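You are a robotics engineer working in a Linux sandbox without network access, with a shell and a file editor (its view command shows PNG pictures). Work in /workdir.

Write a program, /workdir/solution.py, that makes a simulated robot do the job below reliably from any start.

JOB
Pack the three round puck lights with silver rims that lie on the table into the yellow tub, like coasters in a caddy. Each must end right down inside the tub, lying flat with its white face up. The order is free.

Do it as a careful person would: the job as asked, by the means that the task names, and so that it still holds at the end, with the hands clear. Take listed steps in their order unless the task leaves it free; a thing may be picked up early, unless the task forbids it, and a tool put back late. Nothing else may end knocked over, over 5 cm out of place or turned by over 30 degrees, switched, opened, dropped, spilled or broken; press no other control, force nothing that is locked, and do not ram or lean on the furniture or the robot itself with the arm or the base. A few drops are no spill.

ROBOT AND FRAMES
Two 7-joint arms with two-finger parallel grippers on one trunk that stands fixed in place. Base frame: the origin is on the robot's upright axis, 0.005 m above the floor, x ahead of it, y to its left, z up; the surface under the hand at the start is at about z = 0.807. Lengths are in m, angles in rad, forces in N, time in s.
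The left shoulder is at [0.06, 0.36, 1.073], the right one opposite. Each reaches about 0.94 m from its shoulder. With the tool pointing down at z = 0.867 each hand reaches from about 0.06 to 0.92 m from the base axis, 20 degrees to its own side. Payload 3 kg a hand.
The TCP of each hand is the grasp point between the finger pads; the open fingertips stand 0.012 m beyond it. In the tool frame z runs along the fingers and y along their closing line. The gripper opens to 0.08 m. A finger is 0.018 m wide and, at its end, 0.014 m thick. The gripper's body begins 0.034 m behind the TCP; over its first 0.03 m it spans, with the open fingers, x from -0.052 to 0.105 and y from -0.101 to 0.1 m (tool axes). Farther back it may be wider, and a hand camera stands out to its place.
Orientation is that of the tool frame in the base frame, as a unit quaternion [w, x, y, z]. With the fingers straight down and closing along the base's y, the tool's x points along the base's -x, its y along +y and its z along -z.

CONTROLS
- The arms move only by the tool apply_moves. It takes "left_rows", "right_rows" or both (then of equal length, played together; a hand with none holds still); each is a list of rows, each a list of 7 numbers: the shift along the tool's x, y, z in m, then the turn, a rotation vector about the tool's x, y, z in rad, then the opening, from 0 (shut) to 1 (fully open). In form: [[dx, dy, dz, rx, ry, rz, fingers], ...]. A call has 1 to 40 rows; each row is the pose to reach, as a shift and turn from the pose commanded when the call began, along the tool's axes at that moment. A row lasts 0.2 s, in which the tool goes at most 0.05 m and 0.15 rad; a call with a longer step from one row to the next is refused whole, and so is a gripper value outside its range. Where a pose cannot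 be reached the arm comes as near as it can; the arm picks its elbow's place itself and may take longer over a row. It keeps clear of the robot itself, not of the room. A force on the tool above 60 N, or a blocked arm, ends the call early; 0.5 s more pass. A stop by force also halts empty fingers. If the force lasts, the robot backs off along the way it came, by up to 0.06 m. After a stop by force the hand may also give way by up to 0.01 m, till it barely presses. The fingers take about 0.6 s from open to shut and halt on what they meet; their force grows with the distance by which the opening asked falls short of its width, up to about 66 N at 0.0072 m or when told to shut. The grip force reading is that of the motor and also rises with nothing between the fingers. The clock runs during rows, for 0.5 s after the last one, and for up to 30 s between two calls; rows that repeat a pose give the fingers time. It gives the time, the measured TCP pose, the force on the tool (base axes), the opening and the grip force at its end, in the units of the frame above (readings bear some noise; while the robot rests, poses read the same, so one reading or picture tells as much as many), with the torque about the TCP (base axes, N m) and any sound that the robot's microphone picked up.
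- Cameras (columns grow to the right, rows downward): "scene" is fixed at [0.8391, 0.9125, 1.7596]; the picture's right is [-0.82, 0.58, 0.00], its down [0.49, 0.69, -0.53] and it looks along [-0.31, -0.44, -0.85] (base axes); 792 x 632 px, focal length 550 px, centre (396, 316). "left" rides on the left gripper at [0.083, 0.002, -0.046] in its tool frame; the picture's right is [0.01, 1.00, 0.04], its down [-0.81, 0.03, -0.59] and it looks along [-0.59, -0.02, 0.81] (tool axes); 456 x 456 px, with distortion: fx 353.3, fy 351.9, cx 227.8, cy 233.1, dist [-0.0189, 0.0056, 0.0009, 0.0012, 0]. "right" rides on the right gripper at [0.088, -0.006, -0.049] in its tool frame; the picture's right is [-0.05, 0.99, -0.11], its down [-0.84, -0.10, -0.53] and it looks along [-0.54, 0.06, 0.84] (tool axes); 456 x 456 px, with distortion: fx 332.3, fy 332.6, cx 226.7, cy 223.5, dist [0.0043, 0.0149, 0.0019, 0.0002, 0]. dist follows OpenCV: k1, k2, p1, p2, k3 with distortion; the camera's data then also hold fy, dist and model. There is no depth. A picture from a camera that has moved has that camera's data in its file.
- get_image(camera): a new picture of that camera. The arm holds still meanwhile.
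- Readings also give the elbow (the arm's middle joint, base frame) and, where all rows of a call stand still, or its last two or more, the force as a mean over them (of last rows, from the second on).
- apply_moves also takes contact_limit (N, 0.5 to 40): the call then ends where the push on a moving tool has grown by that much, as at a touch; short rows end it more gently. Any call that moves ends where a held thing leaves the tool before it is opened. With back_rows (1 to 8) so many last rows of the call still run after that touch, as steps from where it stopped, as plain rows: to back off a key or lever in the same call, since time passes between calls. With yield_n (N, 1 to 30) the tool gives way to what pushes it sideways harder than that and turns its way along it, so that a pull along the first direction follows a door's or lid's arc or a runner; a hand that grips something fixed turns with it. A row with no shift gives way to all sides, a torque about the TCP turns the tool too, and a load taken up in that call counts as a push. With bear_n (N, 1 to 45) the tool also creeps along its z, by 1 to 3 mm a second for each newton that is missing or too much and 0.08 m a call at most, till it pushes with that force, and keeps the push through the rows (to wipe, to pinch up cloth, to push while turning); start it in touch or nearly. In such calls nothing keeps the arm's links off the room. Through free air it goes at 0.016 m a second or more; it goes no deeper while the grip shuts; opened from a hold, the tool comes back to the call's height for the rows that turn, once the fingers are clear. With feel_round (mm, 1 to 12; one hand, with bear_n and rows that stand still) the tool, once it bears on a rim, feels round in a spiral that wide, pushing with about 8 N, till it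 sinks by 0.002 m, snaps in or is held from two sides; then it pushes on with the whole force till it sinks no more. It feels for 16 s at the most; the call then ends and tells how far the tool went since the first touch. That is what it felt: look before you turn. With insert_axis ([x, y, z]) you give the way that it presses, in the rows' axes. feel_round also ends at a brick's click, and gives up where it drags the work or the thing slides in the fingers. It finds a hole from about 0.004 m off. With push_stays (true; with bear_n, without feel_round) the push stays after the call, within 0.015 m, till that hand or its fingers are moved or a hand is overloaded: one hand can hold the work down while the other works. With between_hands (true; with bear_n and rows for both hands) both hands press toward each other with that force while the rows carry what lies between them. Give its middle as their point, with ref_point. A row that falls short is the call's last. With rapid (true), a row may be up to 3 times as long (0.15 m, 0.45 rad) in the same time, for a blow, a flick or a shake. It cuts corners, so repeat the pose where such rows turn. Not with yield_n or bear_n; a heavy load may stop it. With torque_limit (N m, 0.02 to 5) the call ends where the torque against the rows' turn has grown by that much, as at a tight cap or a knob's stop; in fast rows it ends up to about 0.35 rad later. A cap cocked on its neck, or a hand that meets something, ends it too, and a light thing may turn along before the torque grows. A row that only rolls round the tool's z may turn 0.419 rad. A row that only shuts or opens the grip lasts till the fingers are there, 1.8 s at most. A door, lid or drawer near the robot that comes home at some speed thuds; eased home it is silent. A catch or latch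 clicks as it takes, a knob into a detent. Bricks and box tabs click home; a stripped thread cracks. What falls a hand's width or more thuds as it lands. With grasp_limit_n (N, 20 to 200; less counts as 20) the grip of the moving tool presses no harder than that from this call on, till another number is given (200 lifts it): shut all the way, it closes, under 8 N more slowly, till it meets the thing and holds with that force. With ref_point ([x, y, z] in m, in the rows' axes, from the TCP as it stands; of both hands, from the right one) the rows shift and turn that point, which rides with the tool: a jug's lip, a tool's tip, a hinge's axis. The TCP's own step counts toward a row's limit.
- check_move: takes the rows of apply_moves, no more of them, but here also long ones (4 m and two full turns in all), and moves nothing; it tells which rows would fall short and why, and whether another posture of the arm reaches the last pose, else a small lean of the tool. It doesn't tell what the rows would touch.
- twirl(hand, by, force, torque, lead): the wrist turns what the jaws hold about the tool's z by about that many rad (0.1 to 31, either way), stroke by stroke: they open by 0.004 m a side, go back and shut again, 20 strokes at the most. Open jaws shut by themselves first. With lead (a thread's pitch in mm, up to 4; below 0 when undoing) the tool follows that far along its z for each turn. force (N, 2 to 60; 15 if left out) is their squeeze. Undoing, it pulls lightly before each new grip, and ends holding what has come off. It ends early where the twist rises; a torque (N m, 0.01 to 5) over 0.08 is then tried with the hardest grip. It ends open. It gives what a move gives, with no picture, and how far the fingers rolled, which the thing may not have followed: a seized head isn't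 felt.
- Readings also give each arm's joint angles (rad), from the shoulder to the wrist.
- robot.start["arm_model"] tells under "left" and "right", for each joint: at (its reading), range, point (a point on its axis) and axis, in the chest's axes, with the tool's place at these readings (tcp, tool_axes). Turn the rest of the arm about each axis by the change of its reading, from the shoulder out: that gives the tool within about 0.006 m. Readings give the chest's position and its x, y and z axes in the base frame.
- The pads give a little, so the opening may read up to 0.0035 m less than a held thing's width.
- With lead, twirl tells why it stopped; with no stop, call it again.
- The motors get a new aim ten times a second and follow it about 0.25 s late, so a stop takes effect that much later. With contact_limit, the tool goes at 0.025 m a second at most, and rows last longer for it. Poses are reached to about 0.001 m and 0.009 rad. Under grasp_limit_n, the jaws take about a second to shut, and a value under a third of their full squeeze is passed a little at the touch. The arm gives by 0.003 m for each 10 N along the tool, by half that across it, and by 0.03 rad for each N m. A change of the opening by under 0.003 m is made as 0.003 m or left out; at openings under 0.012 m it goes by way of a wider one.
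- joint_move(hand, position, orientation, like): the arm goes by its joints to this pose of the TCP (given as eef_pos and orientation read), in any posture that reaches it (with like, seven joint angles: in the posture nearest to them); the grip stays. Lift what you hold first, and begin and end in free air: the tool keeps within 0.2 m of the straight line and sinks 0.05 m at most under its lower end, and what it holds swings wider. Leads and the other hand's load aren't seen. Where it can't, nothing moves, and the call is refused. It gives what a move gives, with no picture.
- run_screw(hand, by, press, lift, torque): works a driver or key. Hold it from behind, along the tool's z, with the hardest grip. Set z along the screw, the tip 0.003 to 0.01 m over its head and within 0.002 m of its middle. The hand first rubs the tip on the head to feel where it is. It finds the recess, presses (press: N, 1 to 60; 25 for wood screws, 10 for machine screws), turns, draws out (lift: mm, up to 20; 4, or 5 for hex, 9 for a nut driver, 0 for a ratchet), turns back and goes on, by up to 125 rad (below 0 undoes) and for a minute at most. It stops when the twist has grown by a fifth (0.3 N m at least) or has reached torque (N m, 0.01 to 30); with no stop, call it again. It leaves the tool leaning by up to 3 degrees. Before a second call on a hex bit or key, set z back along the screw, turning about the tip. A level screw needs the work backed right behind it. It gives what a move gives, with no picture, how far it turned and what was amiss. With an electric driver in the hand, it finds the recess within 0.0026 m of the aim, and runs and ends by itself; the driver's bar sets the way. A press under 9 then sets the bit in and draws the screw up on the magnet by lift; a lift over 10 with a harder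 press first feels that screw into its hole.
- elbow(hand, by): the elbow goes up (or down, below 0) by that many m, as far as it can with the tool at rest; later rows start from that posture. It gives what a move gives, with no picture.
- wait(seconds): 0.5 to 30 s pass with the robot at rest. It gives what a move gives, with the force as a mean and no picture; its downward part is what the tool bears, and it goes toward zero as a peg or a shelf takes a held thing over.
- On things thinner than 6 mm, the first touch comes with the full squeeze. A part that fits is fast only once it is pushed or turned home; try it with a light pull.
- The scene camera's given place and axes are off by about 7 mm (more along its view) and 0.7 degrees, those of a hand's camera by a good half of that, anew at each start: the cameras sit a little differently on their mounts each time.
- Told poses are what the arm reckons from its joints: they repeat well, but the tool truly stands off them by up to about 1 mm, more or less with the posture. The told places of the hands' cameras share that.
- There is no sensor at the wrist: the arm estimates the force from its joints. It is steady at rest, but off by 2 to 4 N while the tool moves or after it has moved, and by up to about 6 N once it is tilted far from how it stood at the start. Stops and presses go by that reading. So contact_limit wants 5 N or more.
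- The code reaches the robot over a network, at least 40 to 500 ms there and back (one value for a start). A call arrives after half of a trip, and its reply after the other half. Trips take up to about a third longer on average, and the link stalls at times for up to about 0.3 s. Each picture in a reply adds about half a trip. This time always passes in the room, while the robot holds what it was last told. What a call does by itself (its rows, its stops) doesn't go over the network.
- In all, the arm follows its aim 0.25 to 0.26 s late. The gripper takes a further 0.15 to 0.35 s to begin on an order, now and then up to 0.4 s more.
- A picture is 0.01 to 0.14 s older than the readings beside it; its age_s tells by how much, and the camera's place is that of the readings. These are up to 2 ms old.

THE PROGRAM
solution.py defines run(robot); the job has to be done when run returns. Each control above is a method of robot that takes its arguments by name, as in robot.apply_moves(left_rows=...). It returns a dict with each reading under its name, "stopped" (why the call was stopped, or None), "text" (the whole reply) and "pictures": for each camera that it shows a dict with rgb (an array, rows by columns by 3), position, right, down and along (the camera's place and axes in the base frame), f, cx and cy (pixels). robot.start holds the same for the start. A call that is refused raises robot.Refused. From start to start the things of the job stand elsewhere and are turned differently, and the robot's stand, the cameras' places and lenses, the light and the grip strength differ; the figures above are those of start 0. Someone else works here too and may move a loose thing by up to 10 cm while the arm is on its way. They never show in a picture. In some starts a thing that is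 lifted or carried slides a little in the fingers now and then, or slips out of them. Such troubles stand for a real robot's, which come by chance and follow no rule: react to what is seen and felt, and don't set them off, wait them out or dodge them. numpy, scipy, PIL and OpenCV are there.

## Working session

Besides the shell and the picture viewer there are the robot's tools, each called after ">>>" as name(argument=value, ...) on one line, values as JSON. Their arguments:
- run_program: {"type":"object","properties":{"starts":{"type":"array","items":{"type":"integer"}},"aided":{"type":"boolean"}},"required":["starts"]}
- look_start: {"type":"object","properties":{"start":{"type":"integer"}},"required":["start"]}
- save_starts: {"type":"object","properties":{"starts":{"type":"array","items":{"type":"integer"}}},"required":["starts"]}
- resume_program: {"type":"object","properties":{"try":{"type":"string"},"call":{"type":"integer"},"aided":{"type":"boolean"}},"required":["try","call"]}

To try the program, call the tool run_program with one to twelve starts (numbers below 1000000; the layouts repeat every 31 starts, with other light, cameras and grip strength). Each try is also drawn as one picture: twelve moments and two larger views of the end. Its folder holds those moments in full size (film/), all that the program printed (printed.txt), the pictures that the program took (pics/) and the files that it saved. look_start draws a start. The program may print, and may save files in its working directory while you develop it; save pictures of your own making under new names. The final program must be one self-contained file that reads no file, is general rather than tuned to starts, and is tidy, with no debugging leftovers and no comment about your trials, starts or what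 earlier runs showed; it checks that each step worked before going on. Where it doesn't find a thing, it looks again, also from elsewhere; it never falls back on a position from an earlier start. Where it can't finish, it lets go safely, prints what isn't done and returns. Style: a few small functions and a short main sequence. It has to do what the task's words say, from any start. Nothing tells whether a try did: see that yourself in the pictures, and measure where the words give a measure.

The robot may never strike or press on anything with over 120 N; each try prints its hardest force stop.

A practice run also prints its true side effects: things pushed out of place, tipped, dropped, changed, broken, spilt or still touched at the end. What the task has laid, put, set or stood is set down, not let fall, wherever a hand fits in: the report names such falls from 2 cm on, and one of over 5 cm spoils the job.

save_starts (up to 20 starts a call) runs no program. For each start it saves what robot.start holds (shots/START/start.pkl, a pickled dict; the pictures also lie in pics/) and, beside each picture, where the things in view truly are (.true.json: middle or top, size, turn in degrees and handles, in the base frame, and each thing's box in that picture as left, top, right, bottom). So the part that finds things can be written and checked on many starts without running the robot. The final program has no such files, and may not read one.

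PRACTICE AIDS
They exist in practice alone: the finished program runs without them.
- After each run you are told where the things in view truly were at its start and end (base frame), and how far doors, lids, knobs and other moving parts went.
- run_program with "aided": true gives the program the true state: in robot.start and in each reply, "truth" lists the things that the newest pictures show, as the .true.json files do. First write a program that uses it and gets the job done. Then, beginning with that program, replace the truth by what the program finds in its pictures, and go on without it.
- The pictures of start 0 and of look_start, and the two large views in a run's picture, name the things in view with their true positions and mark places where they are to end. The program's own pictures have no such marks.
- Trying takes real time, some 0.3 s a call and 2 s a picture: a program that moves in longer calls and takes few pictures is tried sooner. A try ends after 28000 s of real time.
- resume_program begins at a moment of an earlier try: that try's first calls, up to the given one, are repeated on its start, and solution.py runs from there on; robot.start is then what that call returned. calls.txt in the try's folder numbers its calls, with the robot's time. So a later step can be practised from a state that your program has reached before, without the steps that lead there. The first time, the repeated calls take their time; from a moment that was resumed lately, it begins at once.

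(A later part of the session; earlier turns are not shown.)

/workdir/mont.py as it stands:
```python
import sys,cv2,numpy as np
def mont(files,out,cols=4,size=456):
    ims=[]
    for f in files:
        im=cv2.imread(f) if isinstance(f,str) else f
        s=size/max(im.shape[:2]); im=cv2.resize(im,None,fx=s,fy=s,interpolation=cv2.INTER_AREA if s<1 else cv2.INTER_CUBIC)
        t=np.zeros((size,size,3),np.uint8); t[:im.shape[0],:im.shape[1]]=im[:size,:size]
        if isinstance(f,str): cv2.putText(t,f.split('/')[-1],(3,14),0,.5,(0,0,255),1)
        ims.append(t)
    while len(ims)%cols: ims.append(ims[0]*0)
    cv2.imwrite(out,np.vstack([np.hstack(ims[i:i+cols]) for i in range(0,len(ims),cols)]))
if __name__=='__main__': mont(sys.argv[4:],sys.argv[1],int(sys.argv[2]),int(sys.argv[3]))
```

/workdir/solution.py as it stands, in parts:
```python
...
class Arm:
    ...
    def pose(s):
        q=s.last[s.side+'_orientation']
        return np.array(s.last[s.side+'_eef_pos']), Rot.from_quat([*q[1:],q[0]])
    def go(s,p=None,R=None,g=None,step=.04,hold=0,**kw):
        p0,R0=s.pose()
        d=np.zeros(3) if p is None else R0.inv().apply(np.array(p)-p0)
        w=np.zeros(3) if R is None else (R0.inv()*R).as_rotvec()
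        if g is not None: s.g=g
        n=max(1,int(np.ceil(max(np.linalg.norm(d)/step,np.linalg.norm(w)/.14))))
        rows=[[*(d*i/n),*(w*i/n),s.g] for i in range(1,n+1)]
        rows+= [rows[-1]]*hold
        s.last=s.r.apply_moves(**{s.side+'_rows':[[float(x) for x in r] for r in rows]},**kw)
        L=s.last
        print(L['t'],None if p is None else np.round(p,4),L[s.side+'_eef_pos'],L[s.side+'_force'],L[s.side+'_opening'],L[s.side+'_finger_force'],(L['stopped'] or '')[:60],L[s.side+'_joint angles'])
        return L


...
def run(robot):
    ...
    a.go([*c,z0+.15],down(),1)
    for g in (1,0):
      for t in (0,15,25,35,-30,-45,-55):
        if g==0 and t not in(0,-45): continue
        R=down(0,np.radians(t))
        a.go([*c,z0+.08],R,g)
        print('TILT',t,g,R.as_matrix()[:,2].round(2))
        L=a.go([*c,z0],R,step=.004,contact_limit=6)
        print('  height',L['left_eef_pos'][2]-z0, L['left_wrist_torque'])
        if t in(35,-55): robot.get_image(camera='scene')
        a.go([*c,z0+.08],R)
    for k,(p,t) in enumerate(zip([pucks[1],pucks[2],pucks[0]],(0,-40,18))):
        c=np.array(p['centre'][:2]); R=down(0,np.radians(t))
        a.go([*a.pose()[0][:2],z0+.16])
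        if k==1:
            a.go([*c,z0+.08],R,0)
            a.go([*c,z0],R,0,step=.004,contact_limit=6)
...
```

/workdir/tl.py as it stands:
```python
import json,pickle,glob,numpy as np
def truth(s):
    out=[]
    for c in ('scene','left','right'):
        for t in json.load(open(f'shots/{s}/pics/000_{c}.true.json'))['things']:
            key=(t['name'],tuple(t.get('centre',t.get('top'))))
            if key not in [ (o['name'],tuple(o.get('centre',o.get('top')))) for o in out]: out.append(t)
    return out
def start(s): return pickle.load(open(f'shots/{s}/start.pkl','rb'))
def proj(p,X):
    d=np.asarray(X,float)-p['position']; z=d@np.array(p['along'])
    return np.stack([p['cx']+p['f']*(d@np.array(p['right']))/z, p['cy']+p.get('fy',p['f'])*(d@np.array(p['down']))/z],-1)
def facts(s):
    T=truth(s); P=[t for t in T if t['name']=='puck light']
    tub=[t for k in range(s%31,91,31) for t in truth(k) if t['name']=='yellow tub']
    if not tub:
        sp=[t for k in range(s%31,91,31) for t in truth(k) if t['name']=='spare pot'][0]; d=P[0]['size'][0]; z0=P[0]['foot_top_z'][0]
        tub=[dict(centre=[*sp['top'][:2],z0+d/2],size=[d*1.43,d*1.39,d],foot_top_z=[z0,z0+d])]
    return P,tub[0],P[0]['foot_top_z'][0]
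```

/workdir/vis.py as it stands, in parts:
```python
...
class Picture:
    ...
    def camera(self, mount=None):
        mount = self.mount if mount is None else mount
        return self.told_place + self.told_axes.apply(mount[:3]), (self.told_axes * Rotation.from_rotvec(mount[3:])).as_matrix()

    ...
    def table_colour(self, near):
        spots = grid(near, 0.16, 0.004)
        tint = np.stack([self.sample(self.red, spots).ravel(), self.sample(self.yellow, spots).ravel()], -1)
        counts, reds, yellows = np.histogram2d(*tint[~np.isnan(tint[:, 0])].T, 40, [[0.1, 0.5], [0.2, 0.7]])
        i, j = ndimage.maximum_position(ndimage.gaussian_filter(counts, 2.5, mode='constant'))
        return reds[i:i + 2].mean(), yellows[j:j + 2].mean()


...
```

View /workdir/v/m.png

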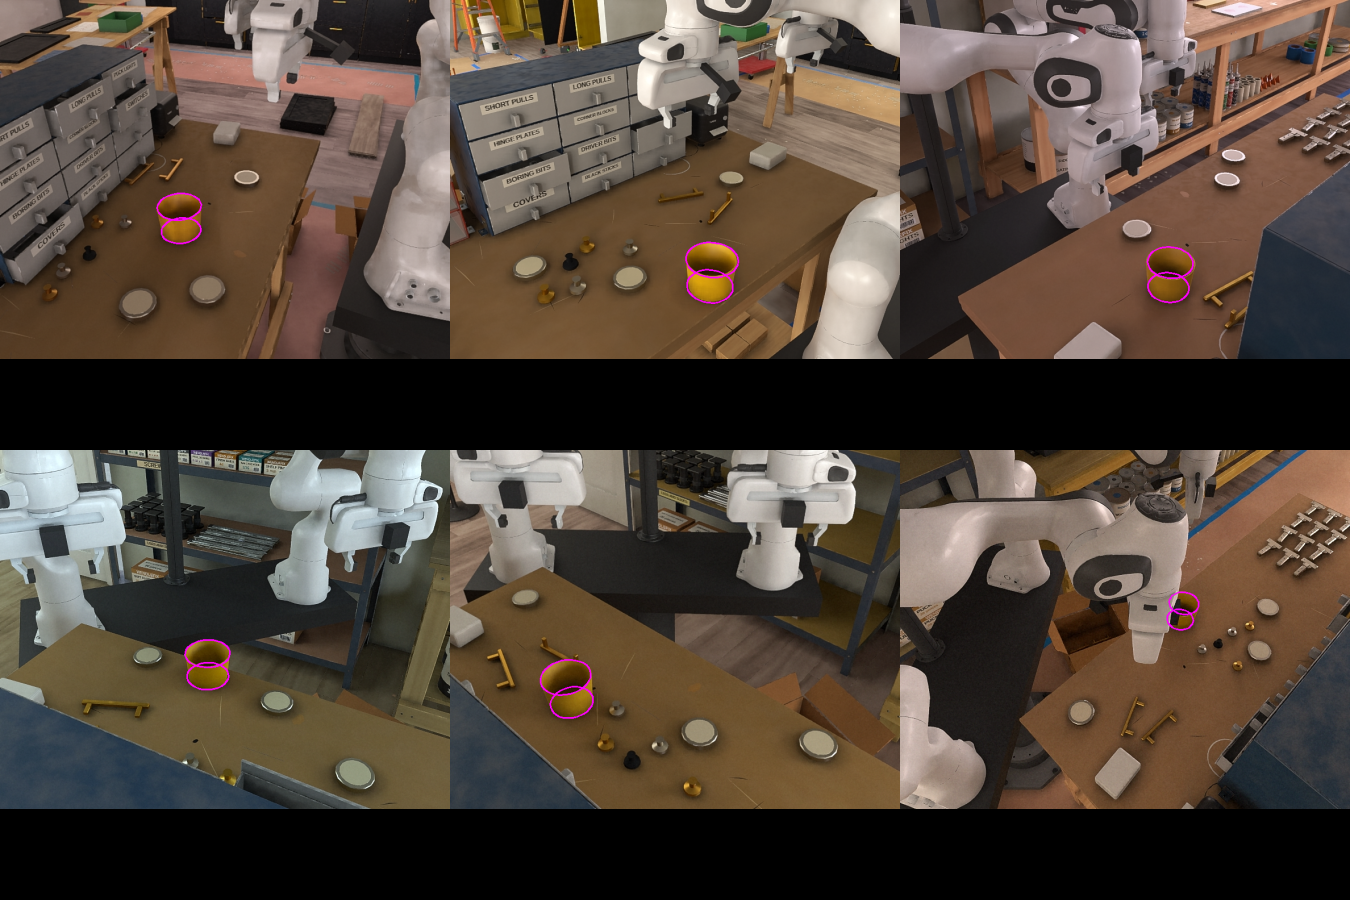

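```bash
cd /workdir; cat > t_mask.py <<'E'
from tl import *
from vis import *
from mont import mont
import sys
def bare(p,r,y):
    smooth=lambda a,s: cv2.GaussianBlur(a,(0,0),s)
    dr,dy=smooth(p.red,1.2)-r,smooth(p.yellow,1.2)-y
    off=np.hypot((dr+dy)/np.where(dr+dy>0,.26,.2),(dr*1.4-dy*.8)/.13)
    L=smooth(cv2.medianBlur(p.light,5),1)
    edge=np.hypot(*np.gradient(L))
    return off>1, edge>.045
ims=[]
for s,c in [(int(a[:-1]),dict(l='left',r='right')[a[-1]]) for a in sys.argv[1:]]:
    st=start(s); P,tub,z0=facts(s); p=Picture(st['pictures'][c],np.zeros(6))
    pl,ax=p.camera(); d=ax[:,2]-.2*ax[:,1]; aim=pl+d*(z0-pl[2])/d[2]
    r,y=p.table_colour(aim)
    a,b=bare(p,r,y)
    im=p.rgb[...,::-1].copy(); o=im.copy(); o[b]=o[b]*.4+[0,150,0]; o[a]=im[a]*.5+[127,0,0]
    ims.append(o.astype(np.uint8))
mont(ims,'v/m.png',4,400)
E
python3 t_mask.py 0l 0r 1l 1r 2l 2r 3l 3r 4l 5r 7l 12l 15l 23l 26l 35l
```

```text
(no output)
```

View /workdir/v/m.png

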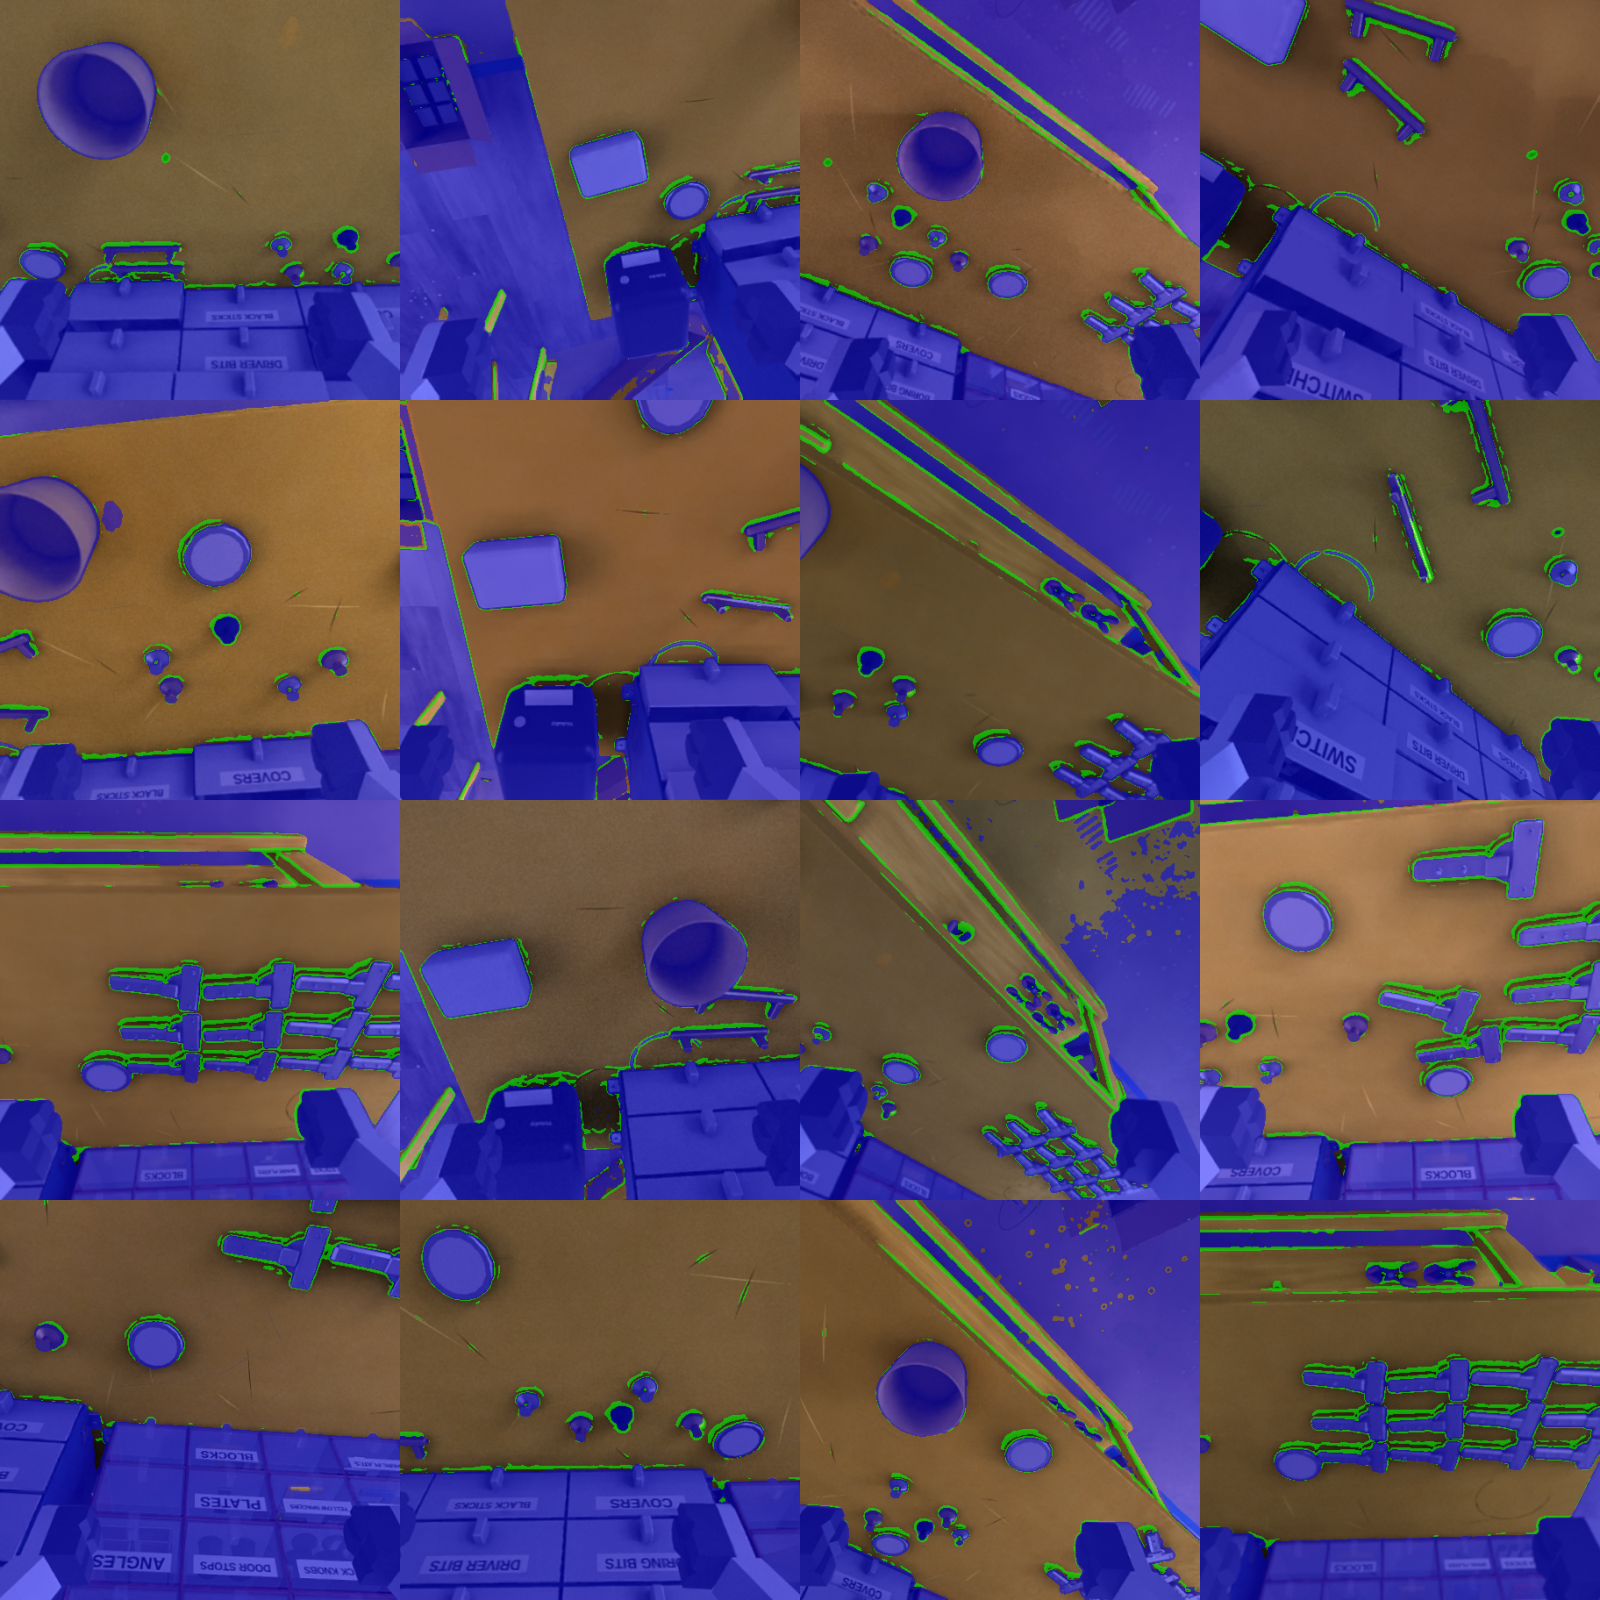

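```bash
cd /workdir; cat > main.py <<'E'
"""Pack the three puck lights, white face up, into the yellow tub.

The scene camera gives rough places, the hand cameras exact ones. Each puck is gripped
across its rim and lowered level into the tub's mouth as far as the fingers fit.
A hand's pose is [x, y, z, yaw, lean]; a positive lean points the fingers ahead.
"""
from dataclasses import dataclass
from functools import cached_property
from itertools import product

import cv2
import numpy as np
from numpy.linalg import norm
from scipy import ndimage
from scipy.optimize import least_squares
from scipy.spatial.transform import Rotation

PUCKS = 3
PUCK_HEIGHT = 0.37      # in puck radii
TUB_HEIGHT = 1.42       # in tub radii
TUB_FLOOR = 0.004
CLUTTER_HEIGHT = 0.042  # loose things on the table are no taller
DRAWER_ROOM = 0.055     # drawers left ajar and their handles stand out this far
TRAVEL_HEIGHT = 0.115   # over the table
UP = np.array([0, 0, 1.0, 0, 0])
TURNS = np.radians(np.arange(-100, 101, 10))  # yaws, from the line shoulder to target

# Wanted views: turn, lean, angle between the line of sight and the fingers, distance.
FAR_VIEWS = [(-25, 0, 28, 0.36), (25, 0, 28, 0.36)]
NEAR_VIEWS = [(0, 20, 28, 0.30), (-40, 0, 36, 0.22), (40, 0, 20, 0.20), (0, -10, 25, 0.20)]
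TUB_VIEWS = [(-50, -10, 24, 0.17), (50, -10, 24, 0.17)]

# The hand as balls (x, y, z, radius) in the tool frame.
FINGERS = [(0, s * y, z, r) for s in (-1, 1)
           for y, z, r in ((0.047, 0.005, 0.011), (0.051, -0.009, 0.012), (0.057, -0.024, 0.014))]
HAND = ([(0, y, -0.057, 0.026) for y in np.linspace(-0.08, 0.08, 9)]
        + [(0, y, -0.1, 0.036) for y in np.linspace(-0.07, 0.07, 5)]
        + [(0, 0, z, 0.052) for z in (-0.14, -0.2, -0.26)]
        + [(-0.032, 0, -0.055, 0.024), (0.092, 0, -0.062, 0.022), (0.06, 0, -0.09, 0.015)])


class Setback(Exception):
    """A step did not work out."""


def ramp(x, low, high):
    return np.clip((x - low) / (high - low), 0, 1)


def unit(vectors):
    return vectors / norm(vectors, axis=-1, keepdims=True)


def ring(count):
    turn = np.arange(count) * 2 * np.pi / count
    return np.c_[np.cos(turn), np.sin(turn), np.zeros(count)]


def grid(centre, half, cell):
    """Level grid of points around centre."""
    x, y = (np.arange(-h, h, cell) for h in np.broadcast_to(half, 2))
    return np.stack(np.broadcast_arrays(x[:, None], y, 0.0), -1) + centre


def attitude(poses):
    return Rotation.from_euler("ZY", np.stack([poses[..., 3], np.pi - poses[..., 4]], -1))


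# ---------------------------------------------------------------- seeing

class Mount:
    """How far a camera sits off its told place and axes, and how well that is known."""

    def __init__(self):
        self.error = np.zeros(6)
        self.trust = np.diag(1 / np.repeat([0.003, 0.006], 3))


class Picture:
    """An undistorted picture. on_table is a point near which it shows the table's colour."""

    def __init__(self, data, mount, on_table):
        self.mount, self.on_table = mount, np.array(on_table)
        self.told_place = np.array(data["position"], float)
        self.told_axes = Rotation.from_matrix(np.c_[data["right"], data["down"], data["along"]])
        self.lens = np.array([[data["f"], 0, data["cx"]], [0, data.get("fy", data["f"]), data["cy"]], [0, 0, 1]])
        rgb = np.asarray(data["rgb"], np.float32)
        maps = cv2.initUndistortRectifyMap(self.lens, np.array(data.get("dist", [0] * 5), float), None,
                                           self.lens, rgb.shape[1::-1], cv2.CV_32FC1)
        rgb = cv2.remap(rgb, *maps, cv2.INTER_LINEAR, borderMode=cv2.BORDER_REPLICATE)
        r, g, b = cv2.split(np.log(cv2.GaussianBlur(rgb, (0, 0), 1.0) + 8))
        self.red, self.yellow, self.light = r - g, g - b, (r + g + b) / 3

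    def camera(self, error=None):
        error = self.mount.error if error is None else error
        return (self.told_place + self.told_axes.apply(error[:3]),
                (self.told_axes * Rotation.from_rotvec(error[3:])).as_matrix())

    def project(self, points, error=None):
        place, axes = self.camera(error)
        seen = (points - place) @ axes @ self.lens.T
        return seen[..., :2] / np.maximum(seen[..., 2:], 1e-6)

    def sample(self, layer, points, outside=np.nan):
        u, v = np.moveaxis(self.project(points), -1, 0)
        return ndimage.map_coordinates(layer, [v, u], np.float32, order=1, cval=outside)

    @cached_property
    def tint(self):
        """Redness and yellowness beyond the table's, which takes out the colour cast."""
        spots = grid(self.on_table, 0.8, 0.005).reshape(-1, 3)
        weights = (norm(spots - self.on_table, axis=1) ** 2 + 0.01) ** -3
        red, yellow = (self.sample(layer, spots, 0) for layer in (self.red, self.yellow))
        counts, reds, yellows = np.histogram2d(red, yellow, 40, [[0.1, 0.5], [0.2, 0.7]], weights=weights)
        i, j = ndimage.maximum_position(ndimage.gaussian_filter(counts, 2.5, mode="constant"))
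        return self.red - float(reds[i:i + 2].mean()), self.yellow - float(yellows[j:j + 2].mean())

    @cached_property
    def bare(self):
        """Where bare table shows. Shiny sides mirror it, so edges beside a thing count to the thing."""
        red, yellow = (cv2.GaussianBlur(layer, (0, 0), 1.0) for layer in self.tint)
        warm, hue = red + yellow, 1.4 * red - 0.8 * yellow
        odd = ndimage.binary_opening(np.hypot(warm / np.where(warm > 0, 0.26, 0.2), hue / 0.13) > 1, iterations=3)
        edges = np.hypot(*np.gradient(cv2.GaussianBlur(cv2.medianBlur(self.light, 5), (0, 0), 1.0))) > 0.045
        things = odd | edges & ndimage.binary_dilation(odd, iterations=18)
        return ~(things | ndimage.binary_closing(things, iterations=4))


@dataclass
class Kind:
    """How a round thing shows: its mask in a picture, its radii and how much of its outline counts."""
    name: str
    mask: callable
    radii: tuple
    far_side_only: bool
    least_score: float
    noise: float


PUCK = Kind("puck", lambda p: ramp(-sum(p.tint), 0.08, 0.3), (0.027, 0.042), False, 0.6, 0.0003)
TUB = Kind("tub", lambda p: ramp(p.tint[1], 0.12, 0.5), (0.034, 0.066), True, 0.35, 0.0007)
ROUGH_TUB = Kind("tub", lambda p: ramp(p.yellow, 0.65, 1.0), (0.036, 0.062), True, 0.2, 0.01)
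STACK = Kind("stack", lambda p: ramp(-p.tint[1], -0.45, -0.1), (0.024, 0.042), True, 0.35, 0.0007)


@dataclass
class Disc:
    """A level circle: a puck's top or the tub's rim."""
    centre: np.ndarray
    radius: float
    score: float = 1.0


def find_discs(picture, kind, around, half, cell=0.002):
    """Circles of this kind on the level plane through around, the most complete first."""
    spots = grid(around, half, cell)
    flat = picture.sample(kind.mask(picture), spots)
    gx, gy = (np.nan_to_num(ndimage.gaussian_filter(flat, 1.0, order, truncate=2.5)) for order in ((1, 0), (0, 1)))
    size = np.hypot(gx, gy) + 1e-6
    strength = np.minimum(size / 0.25, 1)
    if kind.far_side_only:
        away = unit(spots[..., :2] - picture.told_place[:2])
        strength *= (gx * away[..., 0] + gy * away[..., 1]) / size < 0.5
    ways = ring(32)[:, :2].astype(np.float32)
    edges = [strength * ramp(-(gx * x + gy * y) / size, 0.88, 0.97) for x, y in ways]
    radii = np.arange(*kind.radii, cell / 2)
    scores = np.array([sum(np.roll(edge, -np.rint(way * r / cell).astype(int), (0, 1))
                           for edge, way in zip(edges, ways)) for r in radii]) / len(ways)
    best = scores.max(0)
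    peaks = np.argwhere((best > 0.2) & (best == ndimage.maximum_filter(best, int(0.08 / cell))))
    discs = [Disc(spots[i, j], radii[scores[:, i, j].argmax()], best[i, j]) for i, j in peaks]
    return sorted(discs, key=lambda disc: -disc.score)


def trace(picture, kind, disc):
    """The disc fitted closely to its outline in the picture."""
    ways = ring(96)
    if kind.far_side_only:
        ways = ways[ways[:, :2] @ unit(disc.centre[:2] - picture.told_place[:2]) > -0.4]
    radii = disc.radius + np.linspace(-0.005, 0.005, 51)
    spokes = disc.centre + ways[:, None] * radii[:, None]
    drop = np.nan_to_num(-ndimage.gaussian_filter1d(picture.sample(kind.mask(picture), spokes), 3, order=1))
    outline = spokes[np.arange(len(ways)), drop.argmax(1), :2][drop.max(1) >= 0.4 * drop.max()]
    fit = least_squares(lambda c: norm(outline - c[:2], axis=1) - c[2], [*disc.centre[:2], disc.radius],
                        loss="cauchy", f_scale=0.0007)
    return Disc(np.r_[fit.x[:2], disc.centre[2]], fit.x[2], disc.score)


def spot(picture, kind, around, within=0.16):
    """The disc of this kind nearest to a place, taken to lie at that height."""
    discs = [d for d in find_discs(picture, kind, around, within + 0.06)
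             if d.score > kind.least_score and norm(d.centre - around) < within]
    if not discs:
        raise Setback(f"no {kind.name} is seen near {np.round(around, 2)}")
    return trace(picture, kind, min(discs, key=lambda d: norm(d.centre - around) - 0.3 * d.score))


def triangulate(pictures, discs, kind):
    """One disc from its sightings by one hand camera; also refines that camera's mount."""
    mount, guess = pictures[0].mount, discs[-1].centre
    pixels = [p.project(d.centre) for p, d in zip(pictures, discs)]
    weights = [norm(guess - p.told_place) / p.lens[0, 0] / kind.noise for p in pictures]

    def misses(x):
        rays = [(p.project(x[:3], x[3:]) - pixel) * w for p, pixel, w in zip(pictures, pixels, weights)]
        return np.concatenate([*rays, mount.trust @ (x[3:] - mount.error), (x[:3] - guess) / 0.1])

    fit = least_squares(misses, np.r_[guess, mount.error], x_scale=0.001)
    if fit.cost > 25:
        raise Setback(f"the views of the {kind.name} disagree")
    spread = np.linalg.inv(fit.jac.T @ fit.jac)[3:, 3:]
    mount.error, mount.trust = fit.x[3:], np.linalg.cholesky(np.linalg.inv(spread)).T
    heights = [p.camera()[0][2] for p in pictures]
    radii = [d.radius * (h - fit.x[2]) / (h - d.centre[2]) for h, d in zip(heights, discs)]
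    return Disc(fit.x[:3], np.median(radii))


# ---------------------------------------------------------------- the workplace

class Bench:
    """What is known of the workplace: the table's height, the tub and the cabinets' front."""

    def __init__(self, height):
        self.height = height
        self.tub = None
        self.front = None
        self.pictures = []

    def under(self, point):
        return np.r_[point[:2], self.height]

    def find_front(self):
        """The cabinets stand along the longest straight line at which the table ends ahead."""
        cell = 0.005
        spots = grid([0.7, 0, self.height], (0.6, 1.2), cell)
        seen = np.max([p.sample(p.bare.astype(np.float32), spots, -1) for p in self.pictures], 0)
        covered = ndimage.binary_opening(abs(seen) < 0.5, iterations=5)
        border = ndimage.binary_dilation(seen > 0.5) & covered
        slopes = [ndimage.gaussian_filter(covered.astype(float), 3, order)[border] for order in ((1, 0), (0, 1))]
        facing, points = np.arctan2(slopes[1], slopes[0]), spots[border]
        lines = []
        for angle in np.radians(np.arange(-65, 65.1, 0.5)):
            normal = np.array([np.cos(angle), np.sin(angle), 0])
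            votes, marks = np.histogram(points[abs(facing - angle) < 0.4] @ normal, np.arange(0.3, 1.4, cell))
            votes = ndimage.gaussian_filter1d(votes.astype(float), 1.5)
            lines.append((votes.max(), normal, marks[votes.argmax()]))
        votes, normal, distance = max(lines, key=lambda line: line[0])
        if votes > 4:
            self.front = normal, distance

    def room(self, centres, radii):
        """Gap between balls and the cabinets or the tub."""
        gap = np.full(centres.shape[:-1], 1.0)
        if self.front:
            gap = self.front[1] - centres @ self.front[0] - DRAWER_ROOM
        if self.tub:
            off = centres - self.tub.centre
            beside = np.maximum(norm(off[..., :2], axis=-1) - self.tub.radius, 0)
            gap = np.minimum(gap, np.hypot(beside, np.maximum(off[..., 2], 0)) - 0.004)
        return gap - radii


class Clutter:
    """The low things around a puck: space counts as free where some picture shows table through it."""

    def __init__(self, bench, pictures, puck):
        self.top = bench.height + CLUTTER_HEIGHT
        self.views = []
        rim = puck.centre + ring(32) * (puck.radius + 0.004)
        body = np.r_[rim, rim - [0, 0, PUCK_HEIGHT * puck.radius]]
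        for picture in pictures:
            bare = picture.bare.astype(np.uint8)
            cv2.fillConvexPoly(bare, cv2.convexHull(picture.project(body).round().astype(np.int32)), 1)
            self.views.append((picture, ndimage.distance_transform_edt(np.pad(bare, 1))[1:-1, 1:-1]))

    def room(self, centres, radii):
        gaps = [picture.sample(pixels, centres, 0) * norm(centres - picture.told_place, axis=-1) / picture.lens[0, 0]
                for picture, pixels in self.views]
        return np.max([centres[..., 2] - self.top, *gaps], 0) - radii


# ---------------------------------------------------------------- moving

class Arm:
    def __init__(self, robot, side, bench):
        self.robot, self.side, self.bench = robot, side, bench
        self.reply, self.fingers, self.mount = robot.start, 1.0, Mount()
        model = robot.start["arm_model"][side]
        joints = np.array(model["point"])
        self.shoulder = joints[0] + robot.start["chest position"]
        self.span = norm(joints[3] - joints[0]) + norm(joints[4] - joints[3])
        tool = (joints[4] - model["tcp"]) @ np.transpose(model["tool_axes"])
        self.wrist_aside, self.wrist_back = norm(tool[:2]), -tool[2]
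        self.eye = self.axes.inv().apply(robot.start["pictures"][side]["position"] - self.pose[:3])
        self.home = np.r_[self.shoulder[:2] * [1, 1.1] + [0.3, 0], bench.height + 0.3, 0, 0]

    @property
    def axes(self):
        return Rotation.from_quat(np.roll(self.reply[self.side + "_orientation"], -1))

    @property
    def pose(self):
        x, y, z = self.axes.as_matrix().T
        return np.r_[self.reply[self.side + "_eef_pos"], np.arctan2(-y[0], y[1]), np.arctan2(-x[2], -z[2])]

    @property
    def opening(self):
        return self.reply[self.side + "_opening"]

    def heading(self, point):
        return np.arctan2(point[1] - self.shoulder[1], point[0] - self.shoulder[0])

    def wrist(self, poses):
        along = attitude(poses).apply([0, 0, 1])
        inward = self.shoulder - poses[:, :3]
        inward = unit(inward - along * np.sum(inward * along, 1, keepdims=True))
        return poses[:, :3] - self.wrist_back * along + self.wrist_aside * inward

    def slack(self, poses):
        """How far the arm is from being stretched or folded."""
        distance = norm(self.wrist(poses) - self.shoulder, axis=1)
        return np.minimum(self.span - 0.005 - distance, distance - 0.215)

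    def room(self, poses, obstacles, balls=HAND + FINGERS):
        """Least gap between hand or forearm and the obstacles, for each pose."""
        balls = np.array(balls)
        hand = poses[:, None, :3] + np.einsum("pij,bj->pbi", attitude(poses).as_matrix(), balls[:, :3])
        wrist = self.wrist(poses)[:, None]
        forearm = wrist + unit(self.shoulder + [0, 0, 0.2] - wrist) * np.array([[0], [0.07], [0.14], [0.21]])
        return obstacles.room(np.hstack([hand, forearm]), np.r_[balls[:, 3], [0.06] * 4]).min(1)

    def rows(self, poses):
        back = self.axes.inv()
        rows = np.c_[back.apply(poses[:, :3] - self.pose[:3]), (back * attitude(poses)).as_rotvec()]
        return {self.side + "_rows": [[*row, float(self.fingers)] for row in rows.tolist()]}

    def reaches(self, poses):
        return "fall short" not in self.robot.check_move(**self.rows(poses))["text"]

    def follow(self, poses, step=0.035, **options):
        """Go through the poses; tells whether the robot stopped on the way."""
        poses = np.vstack([self.pose, poses])
        steps = np.diff(poses, axis=0)
        time = np.r_[0, np.cumsum(np.maximum(norm(steps[:, :3], axis=1) / step, norm(steps[:, 3:], axis=1) / 0.13))]
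        ticks = np.linspace(0, time[-1], int(time[-1]) + 2)[1:]
        poses = np.transpose([np.interp(ticks, time, column) for column in poses.T])
        for part in np.array_split(poses, len(poses) // 23 + 1):
            self.reply = self.robot.apply_moves(**self.rows(part), **options)
            if self.reply["stopped"]:
                return True
        return False

    def move(self, poses, **options):
        if self.follow(poses, **options):
            raise Setback(self.reply["stopped"])
        miss = self.pose - np.atleast_2d(poses)[-1]
        if norm(miss[:3]) > 0.008 or norm(np.sin(miss[3:])) > 0.05:
            raise Setback(f"the {self.side} hand fell short")

    def touch(self, pose):
        """Go slowly to the pose or the first light touch; tells whether there was one."""
        return self.follow(pose, step=0.004, contact_limit=6)

    def grip(self, fingers):
        self.fingers = fingers
        self.reply = self.robot.apply_moves(**self.rows(np.tile(self.pose, (2, 1))))

    def look(self, at):
        reply = self.robot.get_image(camera=self.side)
        return Picture(reply["pictures"][self.side], self.mount, self.bench.under(at))

    def route(self, goal):
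        """A way to the goal that bows away from the cabinets as far as the turning hand needs."""
        share = np.linspace(0, 1, 17)[:, None]
        line = self.pose + (goal - self.pose) * np.c_[share, share, share, ramp(share, 0.15, 0.85).repeat(2, 1)]
        away = -self.bench.front[0][:2] if self.bench.front else np.zeros(2)
        for bow in (0, 0.04, 0.08, 0.14):
            way = line.copy()
            out = way[:, :2] + bow * np.sin(np.pi * share) * away - self.shoulder[:2]
            far = norm(out, axis=1, keepdims=True)
            way[:, :2] = self.shoulder[:2] + out / far * np.maximum(far, min(0.32, far[0, 0], far[-1, 0]))
            room = self.room(way, self.bench)
            if room.min() > min(room[0], room[-1], 0.01) - 0.002:
                break
        return way[1:]

    def go_to_best(self, poses, costs, then=lambda pose: pose):
        """Travel to the cheapest pose that is in reach together with what then follows from it."""
        for i in np.argsort(costs)[:min(25, np.isfinite(costs).sum())]:
            way = self.route(poses[i])
            if self.reaches(np.vstack([way, then(poses[i])])):
                self.move(way)
                return poses[i].copy()
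        raise Setback(f"the {self.side} hand finds no clear pose")

    def strain(self, poses, room):
        """Cost of poses by how near they come to the arm's limits and to obstacles."""
        slack = self.slack(poses)
        cost = 2 * ramp(slack, 0.03, 0) + 3 * ramp(room, 0.015, 0)
        return np.where((slack > 0) & (room > 0) & (abs(poses[:, 3]) < 3), cost, np.inf)

    def rise(self):
        lift = self.bench.height + TRAVEL_HEIGHT - self.pose[2]
        if lift > 0.005:
            self.move(self.pose + lift * UP, step=0.025)

    def park(self):
        if norm(self.pose - self.home) > 0.03:
            self.rise()
            self.move(self.route(self.home))


# ---------------------------------------------------------------- steps

def view(arm, target, turn, lean, sight, distance):
    """A picture of the target from the clear pose nearest to the wanted view."""
    options = np.array(list(product(TURNS, np.radians([-10, 0, 10, 20, 30]), distance + np.arange(5) * 0.04)))
    poses = np.c_[np.zeros((len(options), 3)), arm.heading(target) + options[:, 0], options[:, 1]]
    line = np.array([-np.sin(np.radians(sight)), 0, np.cos(np.radians(sight))])
    poses[:, :3] = target - attitude(poses).apply(arm.eye + options[:, 2:] * line)
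    costs = abs(options - [np.radians(turn), np.radians(lean), distance]) @ [1.5, 1.5, 5]
    costs += arm.strain(poses, arm.room(poses, arm.bench) - 0.01)
    arm.go_to_best(poses, np.where(poses[:, 2] > arm.bench.height + TRAVEL_HEIGHT, costs, np.inf))
    return arm.look(target)


def survey(arm, kind, guess, views):
    """Locate a disc from several sides; gives it and the pictures."""
    pictures, discs = [], []
    for wanted in views:
        pictures.append(view(arm, guess, *wanted))
        discs.append(spot(pictures[-1], kind, guess))
        guess = discs[-1].centre
    return triangulate(pictures, discs, kind), pictures


def use(arms, *places):
    """The arm that best reaches all the places; the other one makes way."""
    arm, other = sorted(arms, key=lambda a: max(norm(place - a.shoulder) for place in places))
    other.park()
    return arm


def scene_discs(robot, bench, kind):
    middle = np.array([0.6, 0, bench.height + (0.012 if kind is PUCK else 0.07)])
    on_table = bench.under(bench.tub.centre if bench.tub else middle)
    picture = Picture(robot.get_image(camera="scene")["pictures"]["scene"], Mount(), on_table)
    return find_discs(picture, kind, middle, (0.5, 1.15), 0.003)


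def find_tub(robot, arms, bench):
    guess = scene_discs(robot, bench, ROUGH_TUB)[0].centre
    bench.pictures = [Picture(robot.start["pictures"][a.side], a.mount, bench.under(guess)) for a in arms]
    bench.find_front()
    arm = use(arms, guess)
    for views in (FAR_VIEWS, NEAR_VIEWS):
        bench.tub, pictures = survey(arm, TUB, guess, views)
        guess = bench.tub.centre
        bench.height = guess[2] - TUB_HEIGHT * bench.tub.radius
        bench.pictures += pictures[:2]
        bench.find_front()


def tip_depth(lean):
    """How far the fingertips reach below the TCP."""
    return 0.0125 * np.cos(lean) + 0.009 * abs(np.sin(lean))


def poses_at(arm, point, leans):
    """Poses of all turns and these leans (degrees) with the fingertips at the point."""
    return np.array([[*point[:2], point[2] + tip_depth(lean), arm.heading(point) + turn, lean]
                     for turn in TURNS for lean in np.radians(leans)])


def rate(arm, poses, room):
    """Upright, unturned and roomy poses are cheapest."""
    turn = poses[:, 3] - arm.heading(poses[0])
    return arm.strain(poses, room) + 2 * abs(poses[:, 4]) + 0.3 * abs(turn)


def grips(arm, centre, clutter):
    """Poses that grip a puck lying at centre, and their costs."""
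    poses = poses_at(arm, arm.bench.under(centre), (0, 10, 18, 24, 30))
    room = np.min([arm.room(poses, arm.bench)] + [arm.room(poses + h * UP, clutter) for h in (0, 0.012)], 0)
    return poses, rate(arm, poses, room)


def hover(arm, poses, costs):
    """Travel to above the best of the poses; gives that pose."""
    return arm.go_to_best(poses + 0.1 * UP, costs, lambda above: above - 0.1 * UP) - 0.1 * UP


def draw_out(arm, puck, clutter):
    """Draw a puck that cannot be gripped where it lies to a better place, with shut fingertips."""
    plans = []
    middle = puck.centre - [0, 0, PUCK_HEIGHT * puck.radius / 2]
    for way, length in product(ring(16), (0.02, 0.035, 0.05)):
        lead = middle + puck.radius * ring(24)[ring(24) @ way > 0.1]
        margin = clutter.room(lead + way * np.linspace(0.006, length, 5)[:, None, None], 0.002).min()
        poses = poses_at(arm, puck.centre + 0.55 * puck.radius * way, (0, 15, 25, 32, 38))
        ends = poses + np.r_[way * length, 0, 0]
        room = np.min([arm.room(p, things, HAND) for p in (poses, ends) for things in (arm.bench, clutter)], 0)
        costs = rate(arm, poses, room)
        total = costs.min() + min(grips(arm, puck.centre + way * length, clutter)[1].min(), 10)
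        if margin > 0 and np.isfinite(total):
            plans.append((total + 2 * ramp(margin, 0.006, 0), way * length, poses, costs))
    if not plans:
        raise Setback("a puck lies where the hand cannot get at it")
    _, shift, poses, costs = min(plans, key=lambda plan: plan[0])
    arm.fingers = 0.0
    pose = hover(arm, poses, costs)
    arm.move(pose + 0.02 * UP, step=0.02)
    if arm.touch(pose - 0.008 * UP) and arm.pose[2] < pose[2] + 0.008:
        arm.follow(arm.pose - 0.0015 * UP + [np.zeros(5), np.r_[shift, 0, 0]], step=0.004)
    arm.rise()
    arm.fingers = 1.0


def pick(arm, puck, poses, costs):
    pose = hover(arm, poses, costs)
    spot(arm.look(puck.centre), PUCK, puck.centre, within=0.008)
    arm.move(pose + 0.04 * UP, step=0.02)
    pose[:2] = spot(arm.look(puck.centre), PUCK, puck.centre, within=0.008).centre[:2]
    arm.touch(pose + np.outer([0.025, -0.008], UP))
    table = arm.pose[2] - tip_depth(pose[4])
    arm.move(arm.pose + 0.001 * UP)
    arm.grip(0.0)
    if abs(arm.opening - 2 * puck.radius) > 0.007:
        raise Setback("the fingers missed the puck")
    arm.bench.height = table
    arm.look(puck.centre)
    arm.rise()


def put_in_tub(arm):
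    bench = arm.bench
    poses = poses_at(arm, bench.tub.centre, [np.degrees(arm.pose[4])])
    above = poses + 0.07 * UP
    costs = rate(arm, poses, arm.room(above, bench))
    pose = arm.go_to_best(above, costs, lambda p: p - 0.07 * UP) - 0.07 * UP
    bench.tub.centre = spot(arm.look(bench.tub.centre), TUB, bench.tub.centre).centre
    pose[:2] = bench.tub.centre[:2]
    arm.move(pose + 0.02 * UP, step=0.02)
    arm.look(bench.tub.centre)
    arm.touch(pose - 0.005 * UP)
    arm.move(arm.pose + 0.001 * UP)
    arm.grip(1.0)
    arm.rise()


def run(robot):
    bench = Bench((robot.start["left_eef_pos"][2] + robot.start["right_eef_pos"][2]) / 2 - 0.3)
    arms = [Arm(robot, side, bench) for side in ("left", "right")]
    for arm in arms:
        arm.park()
    find_tub(robot, arms, bench)
    packed = 0
    for _ in range(8):
        try:
            guess = [d for d in scene_discs(robot, bench, PUCK) if norm((d.centre - bench.tub.centre)[:2]) > 0.08][0].centre
            arm = use(arms, guess, bench.tub.centre)
            puck, pictures = survey(arm, PUCK, guess, NEAR_VIEWS)
            bench.pictures += pictures[:2]
            bench.find_front()
            clutter = Clutter(bench, pictures, puck)
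            poses, costs = grips(arm, puck.centre, clutter)
            if not np.isfinite(costs).any():
                draw_out(arm, puck, clutter)
                arm.park()
                continue
            pick(arm, puck, poses, costs)
            put_in_tub(arm)
            packed += 1
            for wanted in TUB_VIEWS:
                view(arm, bench.tub.centre, *wanted)
        except Setback as setback:
            print("Setback:", setback)
            arm.grip(1.0)
        arm.park()
        if packed == PUCKS:
            break
E
cat > debug_tail.py <<'E'


# ======== debugging hooks (practice only)
import functools as _ft, time as _time, traceback as _tb
np.set_printoptions(precision=4, suppress=True, linewidth=200)
_S = {"n": 0, "t": 0, "truth": [], "pic": 0}
def _tr():
    return ' '.join(('P' if t['name'][0]=='p' else 'T')+str(t['centre']).replace(' ','')+(('/%s'%t.get('tilt','skew')) if t.get('tilt',1) else '') for t in _S['truth'] if t['name'] in ('puck light','yellow tub'))
class _Proxy:
    def __init__(s, r): s._r=r; s.start=r.start; s.Refused=r.Refused
    def __getattr__(s, k):
        f=getattr(s._r,k)
        def g(**kw):
            out=f(**kw); _S['n']+=1; _S['t']=out.get('t',_S['t'])
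            if out.get('truth'): _S['truth']=out['truth']
            if k=='get_image':
                import pickle
                c=kw['camera']; d=dict(out['pictures'][c]); d['rgb']=cv2.imencode('.png',np.asarray(d['rgb']))[1]
                pickle.dump(dict(data=d,cam=c,truth=out.get('truth'),reply=_S.get('reply')),open('p%03d_%s.pkl'%(_S['n'],c),'wb'))
            elif k!='check_move':
                _S['reply']={a:b for a,b in out.items() if a not in('pictures','truth')}
                side=kw.get('hand') or ('left' if 'left_rows' in kw else 'right')
                extra=[l for l in out['text'].split('\n') if not l.startswith(('left','right','chest','t:','stopped'))]
                print('      #%d t=%.1f %s'%(_S['n'],_S['t'],side[0]),out[side+'_eef_pos'],'F',out[side+'_force'],'op',out[side+'_opening'],'q',out[side+'_joint angles'],(out['stopped'] or '')[:110],*extra)
            elif 'fall short' in out['text']: print('      check:',out['text'][:60],'...',out['text'][-150:])
            return out
        return g
def _wrap(name, show):
    f=globals().get(name)
    if f is None: return
    @_ft.wraps(f)
    def g(*a,**k):
        n=_S['n']
        try: out=f(*a,**k)
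        except Setback as e:
            print('  !',name,'#%d-%d'%(n,_S['n']),e,'|',_tr()); raise
        print('  >',name,'#%d-%d'%(n,_S['n']),show(a,out),'|',_tr()); return out
    globals()[name]=g
_wrap('spot',lambda a,o:(a[1].name,o.centre,round(o.radius,4),round(float(o.score),2)))
_ls=least_squares
def least_squares(*a,**k):
    r=_ls(*a,**k); _S['cost']=r.cost; return r
_wrap('triangulate',lambda a,o:(a[2].name,o.centre,round(o.radius,4),'cost %.1f'%_S['cost'],a[0][0].mount.error))
_wrap('hover',lambda a,o:(a[0].side,o[:3],np.degrees(o[3:]).round(),'cost %.2f'%np.min(a[2]),'front',a[0].bench.front))
for _n in ('draw_out','pick','put_in_tub','set_down','turn_over'): _wrap(_n,lambda a,o:(o,'table %.4f'%a[0].bench.height))
for _n in ('count_packed','seat','face_up','find_puck'): _wrap(_n,lambda a,o:o)
_run=run
def run(robot):
    t0=_time.process_time()
    try: _run(_Proxy(robot))
    except Exception: print('CRASH',_tb.format_exc())
    print('cpu %.0f'%(_time.process_time()-t0)); print(' '*3000)
E
cat > mk.sh <<'E'
#!/bin/sh
cd /workdir; cat main.py debug_tail.py > solution.py; python3 -c "import solution"
E
chmod +x mk.sh; ./mk.sh
python3 - <<'E'
from tl import *
from main import *
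import time
np.set_printoptions(precision=3,suppress=True,linewidth=150)
class R: pass
t0=time.time(); E=[]
for s in range(91):
    st=start(s); P,tub,z0=facts(s); r=R(); r.start=st
    b=Bench(z0); arms=[Arm(r,x,b) for x in('left','right')]
    if s==19: print(arms[0].eye,arms[0].span,arms[0].wrist_aside,arms[0].wrist_back,arms[0].pose)
    b.pictures=[Picture(st['pictures'][a.side],a.mount,b.under(tub['centre'])) for a in arms]; b.find_front()
    D=[t for k in range(s%31,91,31) for t in truth(k) if 'drawer' in t['name'] and 'handles' in t]
    if not b.front: print(s,'none'); continue
    if D:
        d=D[0]; ax=np.array(d['axis']); h=np.array(d['handles'][0])-ax*d['now']
        e=(np.degrees(np.cross(-ax,b.front[0])[2]),b.front[1]-h@b.front[0]); E.append(e)
        if abs(e[0])>2.5 or abs(e[1]-.012)>.015: print(s,np.array(e),d['name'])
print(np.percentile(E,[0,10,50,90,100],axis=0).T,time.time()-t0)
E
```

```text
0 [-3.225 -0.003] long pulls drawer
1 [-4.002  0.011] puck lights drawer
2 [8.047 0.039] switches drawer
6 [ 3.806 -0.005] long pulls drawer
9 [-5.452 -0.018] puck lights drawer
10 [3.225 0.008] puck lights drawer
11 [-4.499 -0.002] puck lights drawer
13 [3.319 0.008] switches drawer
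15 [-3.369  0.005] long pulls drawer
16 [4.216 0.01 ] puck lights drawer
17 [-3.958  0.01 ] puck lights drawer
18 [-5.213 -0.008] white catches drawer
[ 0.087 -0.003 -0.048] 0.7193316726968235 0.08802425539613047 0.20697622 [ 0.345  0.527  1.294 -0.    -0.   ]
19 [3.353 0.023] puck lights drawer
20 [-4.14  -0.022] puck lights drawer
21 [-4.459 -0.011] switches drawer
22 [-0.152 -0.01 ] puck lights drawer
24 [-6.944 -0.036] puck lights drawer
26 [-1.269 -0.018] puck lights drawer
27 [-2.578  0.011] puck lights drawer
28 [-2.865 -0.01 ] puck lights drawer
31 [-3.225 -0.003] long pulls drawer
33 [47.263 -0.329] switches drawer
34 [-4.33   0.007] switches drawer
37 [ 3.304 -0.006] long pulls drawer
40 [-4.459 -0.015] puck lights drawer
41 [4.729 0.013] puck lights drawer
44 [3.319 0.008] switches drawer
46 [-2.868  0.004] long pulls drawer
48 [3.038 0.017] puck lights drawer
49 [-5.711  0.007] white catches drawer
50 [ 1.854 -0.021] puck lights drawer
51 [-4.636 -0.015] puck lights drawer
52 [-4.459 -0.021] switches drawer
53 [ 0.847 -0.014] puck lights drawer
55 [-7.936 -0.04 ] puck lights drawer
57 [-5.267 -0.032] puck lights drawer
59 [-3.864 -0.01 ] puck lights drawer
60 [-4.002  0.017] long pulls drawer
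61 [3.291 0.009] switches drawer
62 [-3.225  0.007] long pulls drawer
63 [-3.505  0.008] puck lights drawer
64 [2.572 0.004] switches drawer
68 [2.802 0.002] long pulls drawer
71 [-4.956 -0.001] puck lights drawer
75 [3.319 0.013] switches drawer
77 [-3.87   0.001] long pulls drawer
79 [3.038 0.007] puck lights drawer
80 [-5.213  0.007] white catches drawer
81 [4.351 0.014] puck lights drawer
83 [-3.963 -0.019] switches drawer
84 [ 0.347 -0.012] puck lights drawer
86 [-5.95  -0.032] puck lights drawer
88 [-4.269 -0.028] puck lights drawer
90 [-2.365 -0.012] puck lights drawer
[[-7.936 -4.828 -0.427  3.319 47.263]
 [-0.329 -0.02   0.006  0.016  0.039]] 10.850232124328613
```

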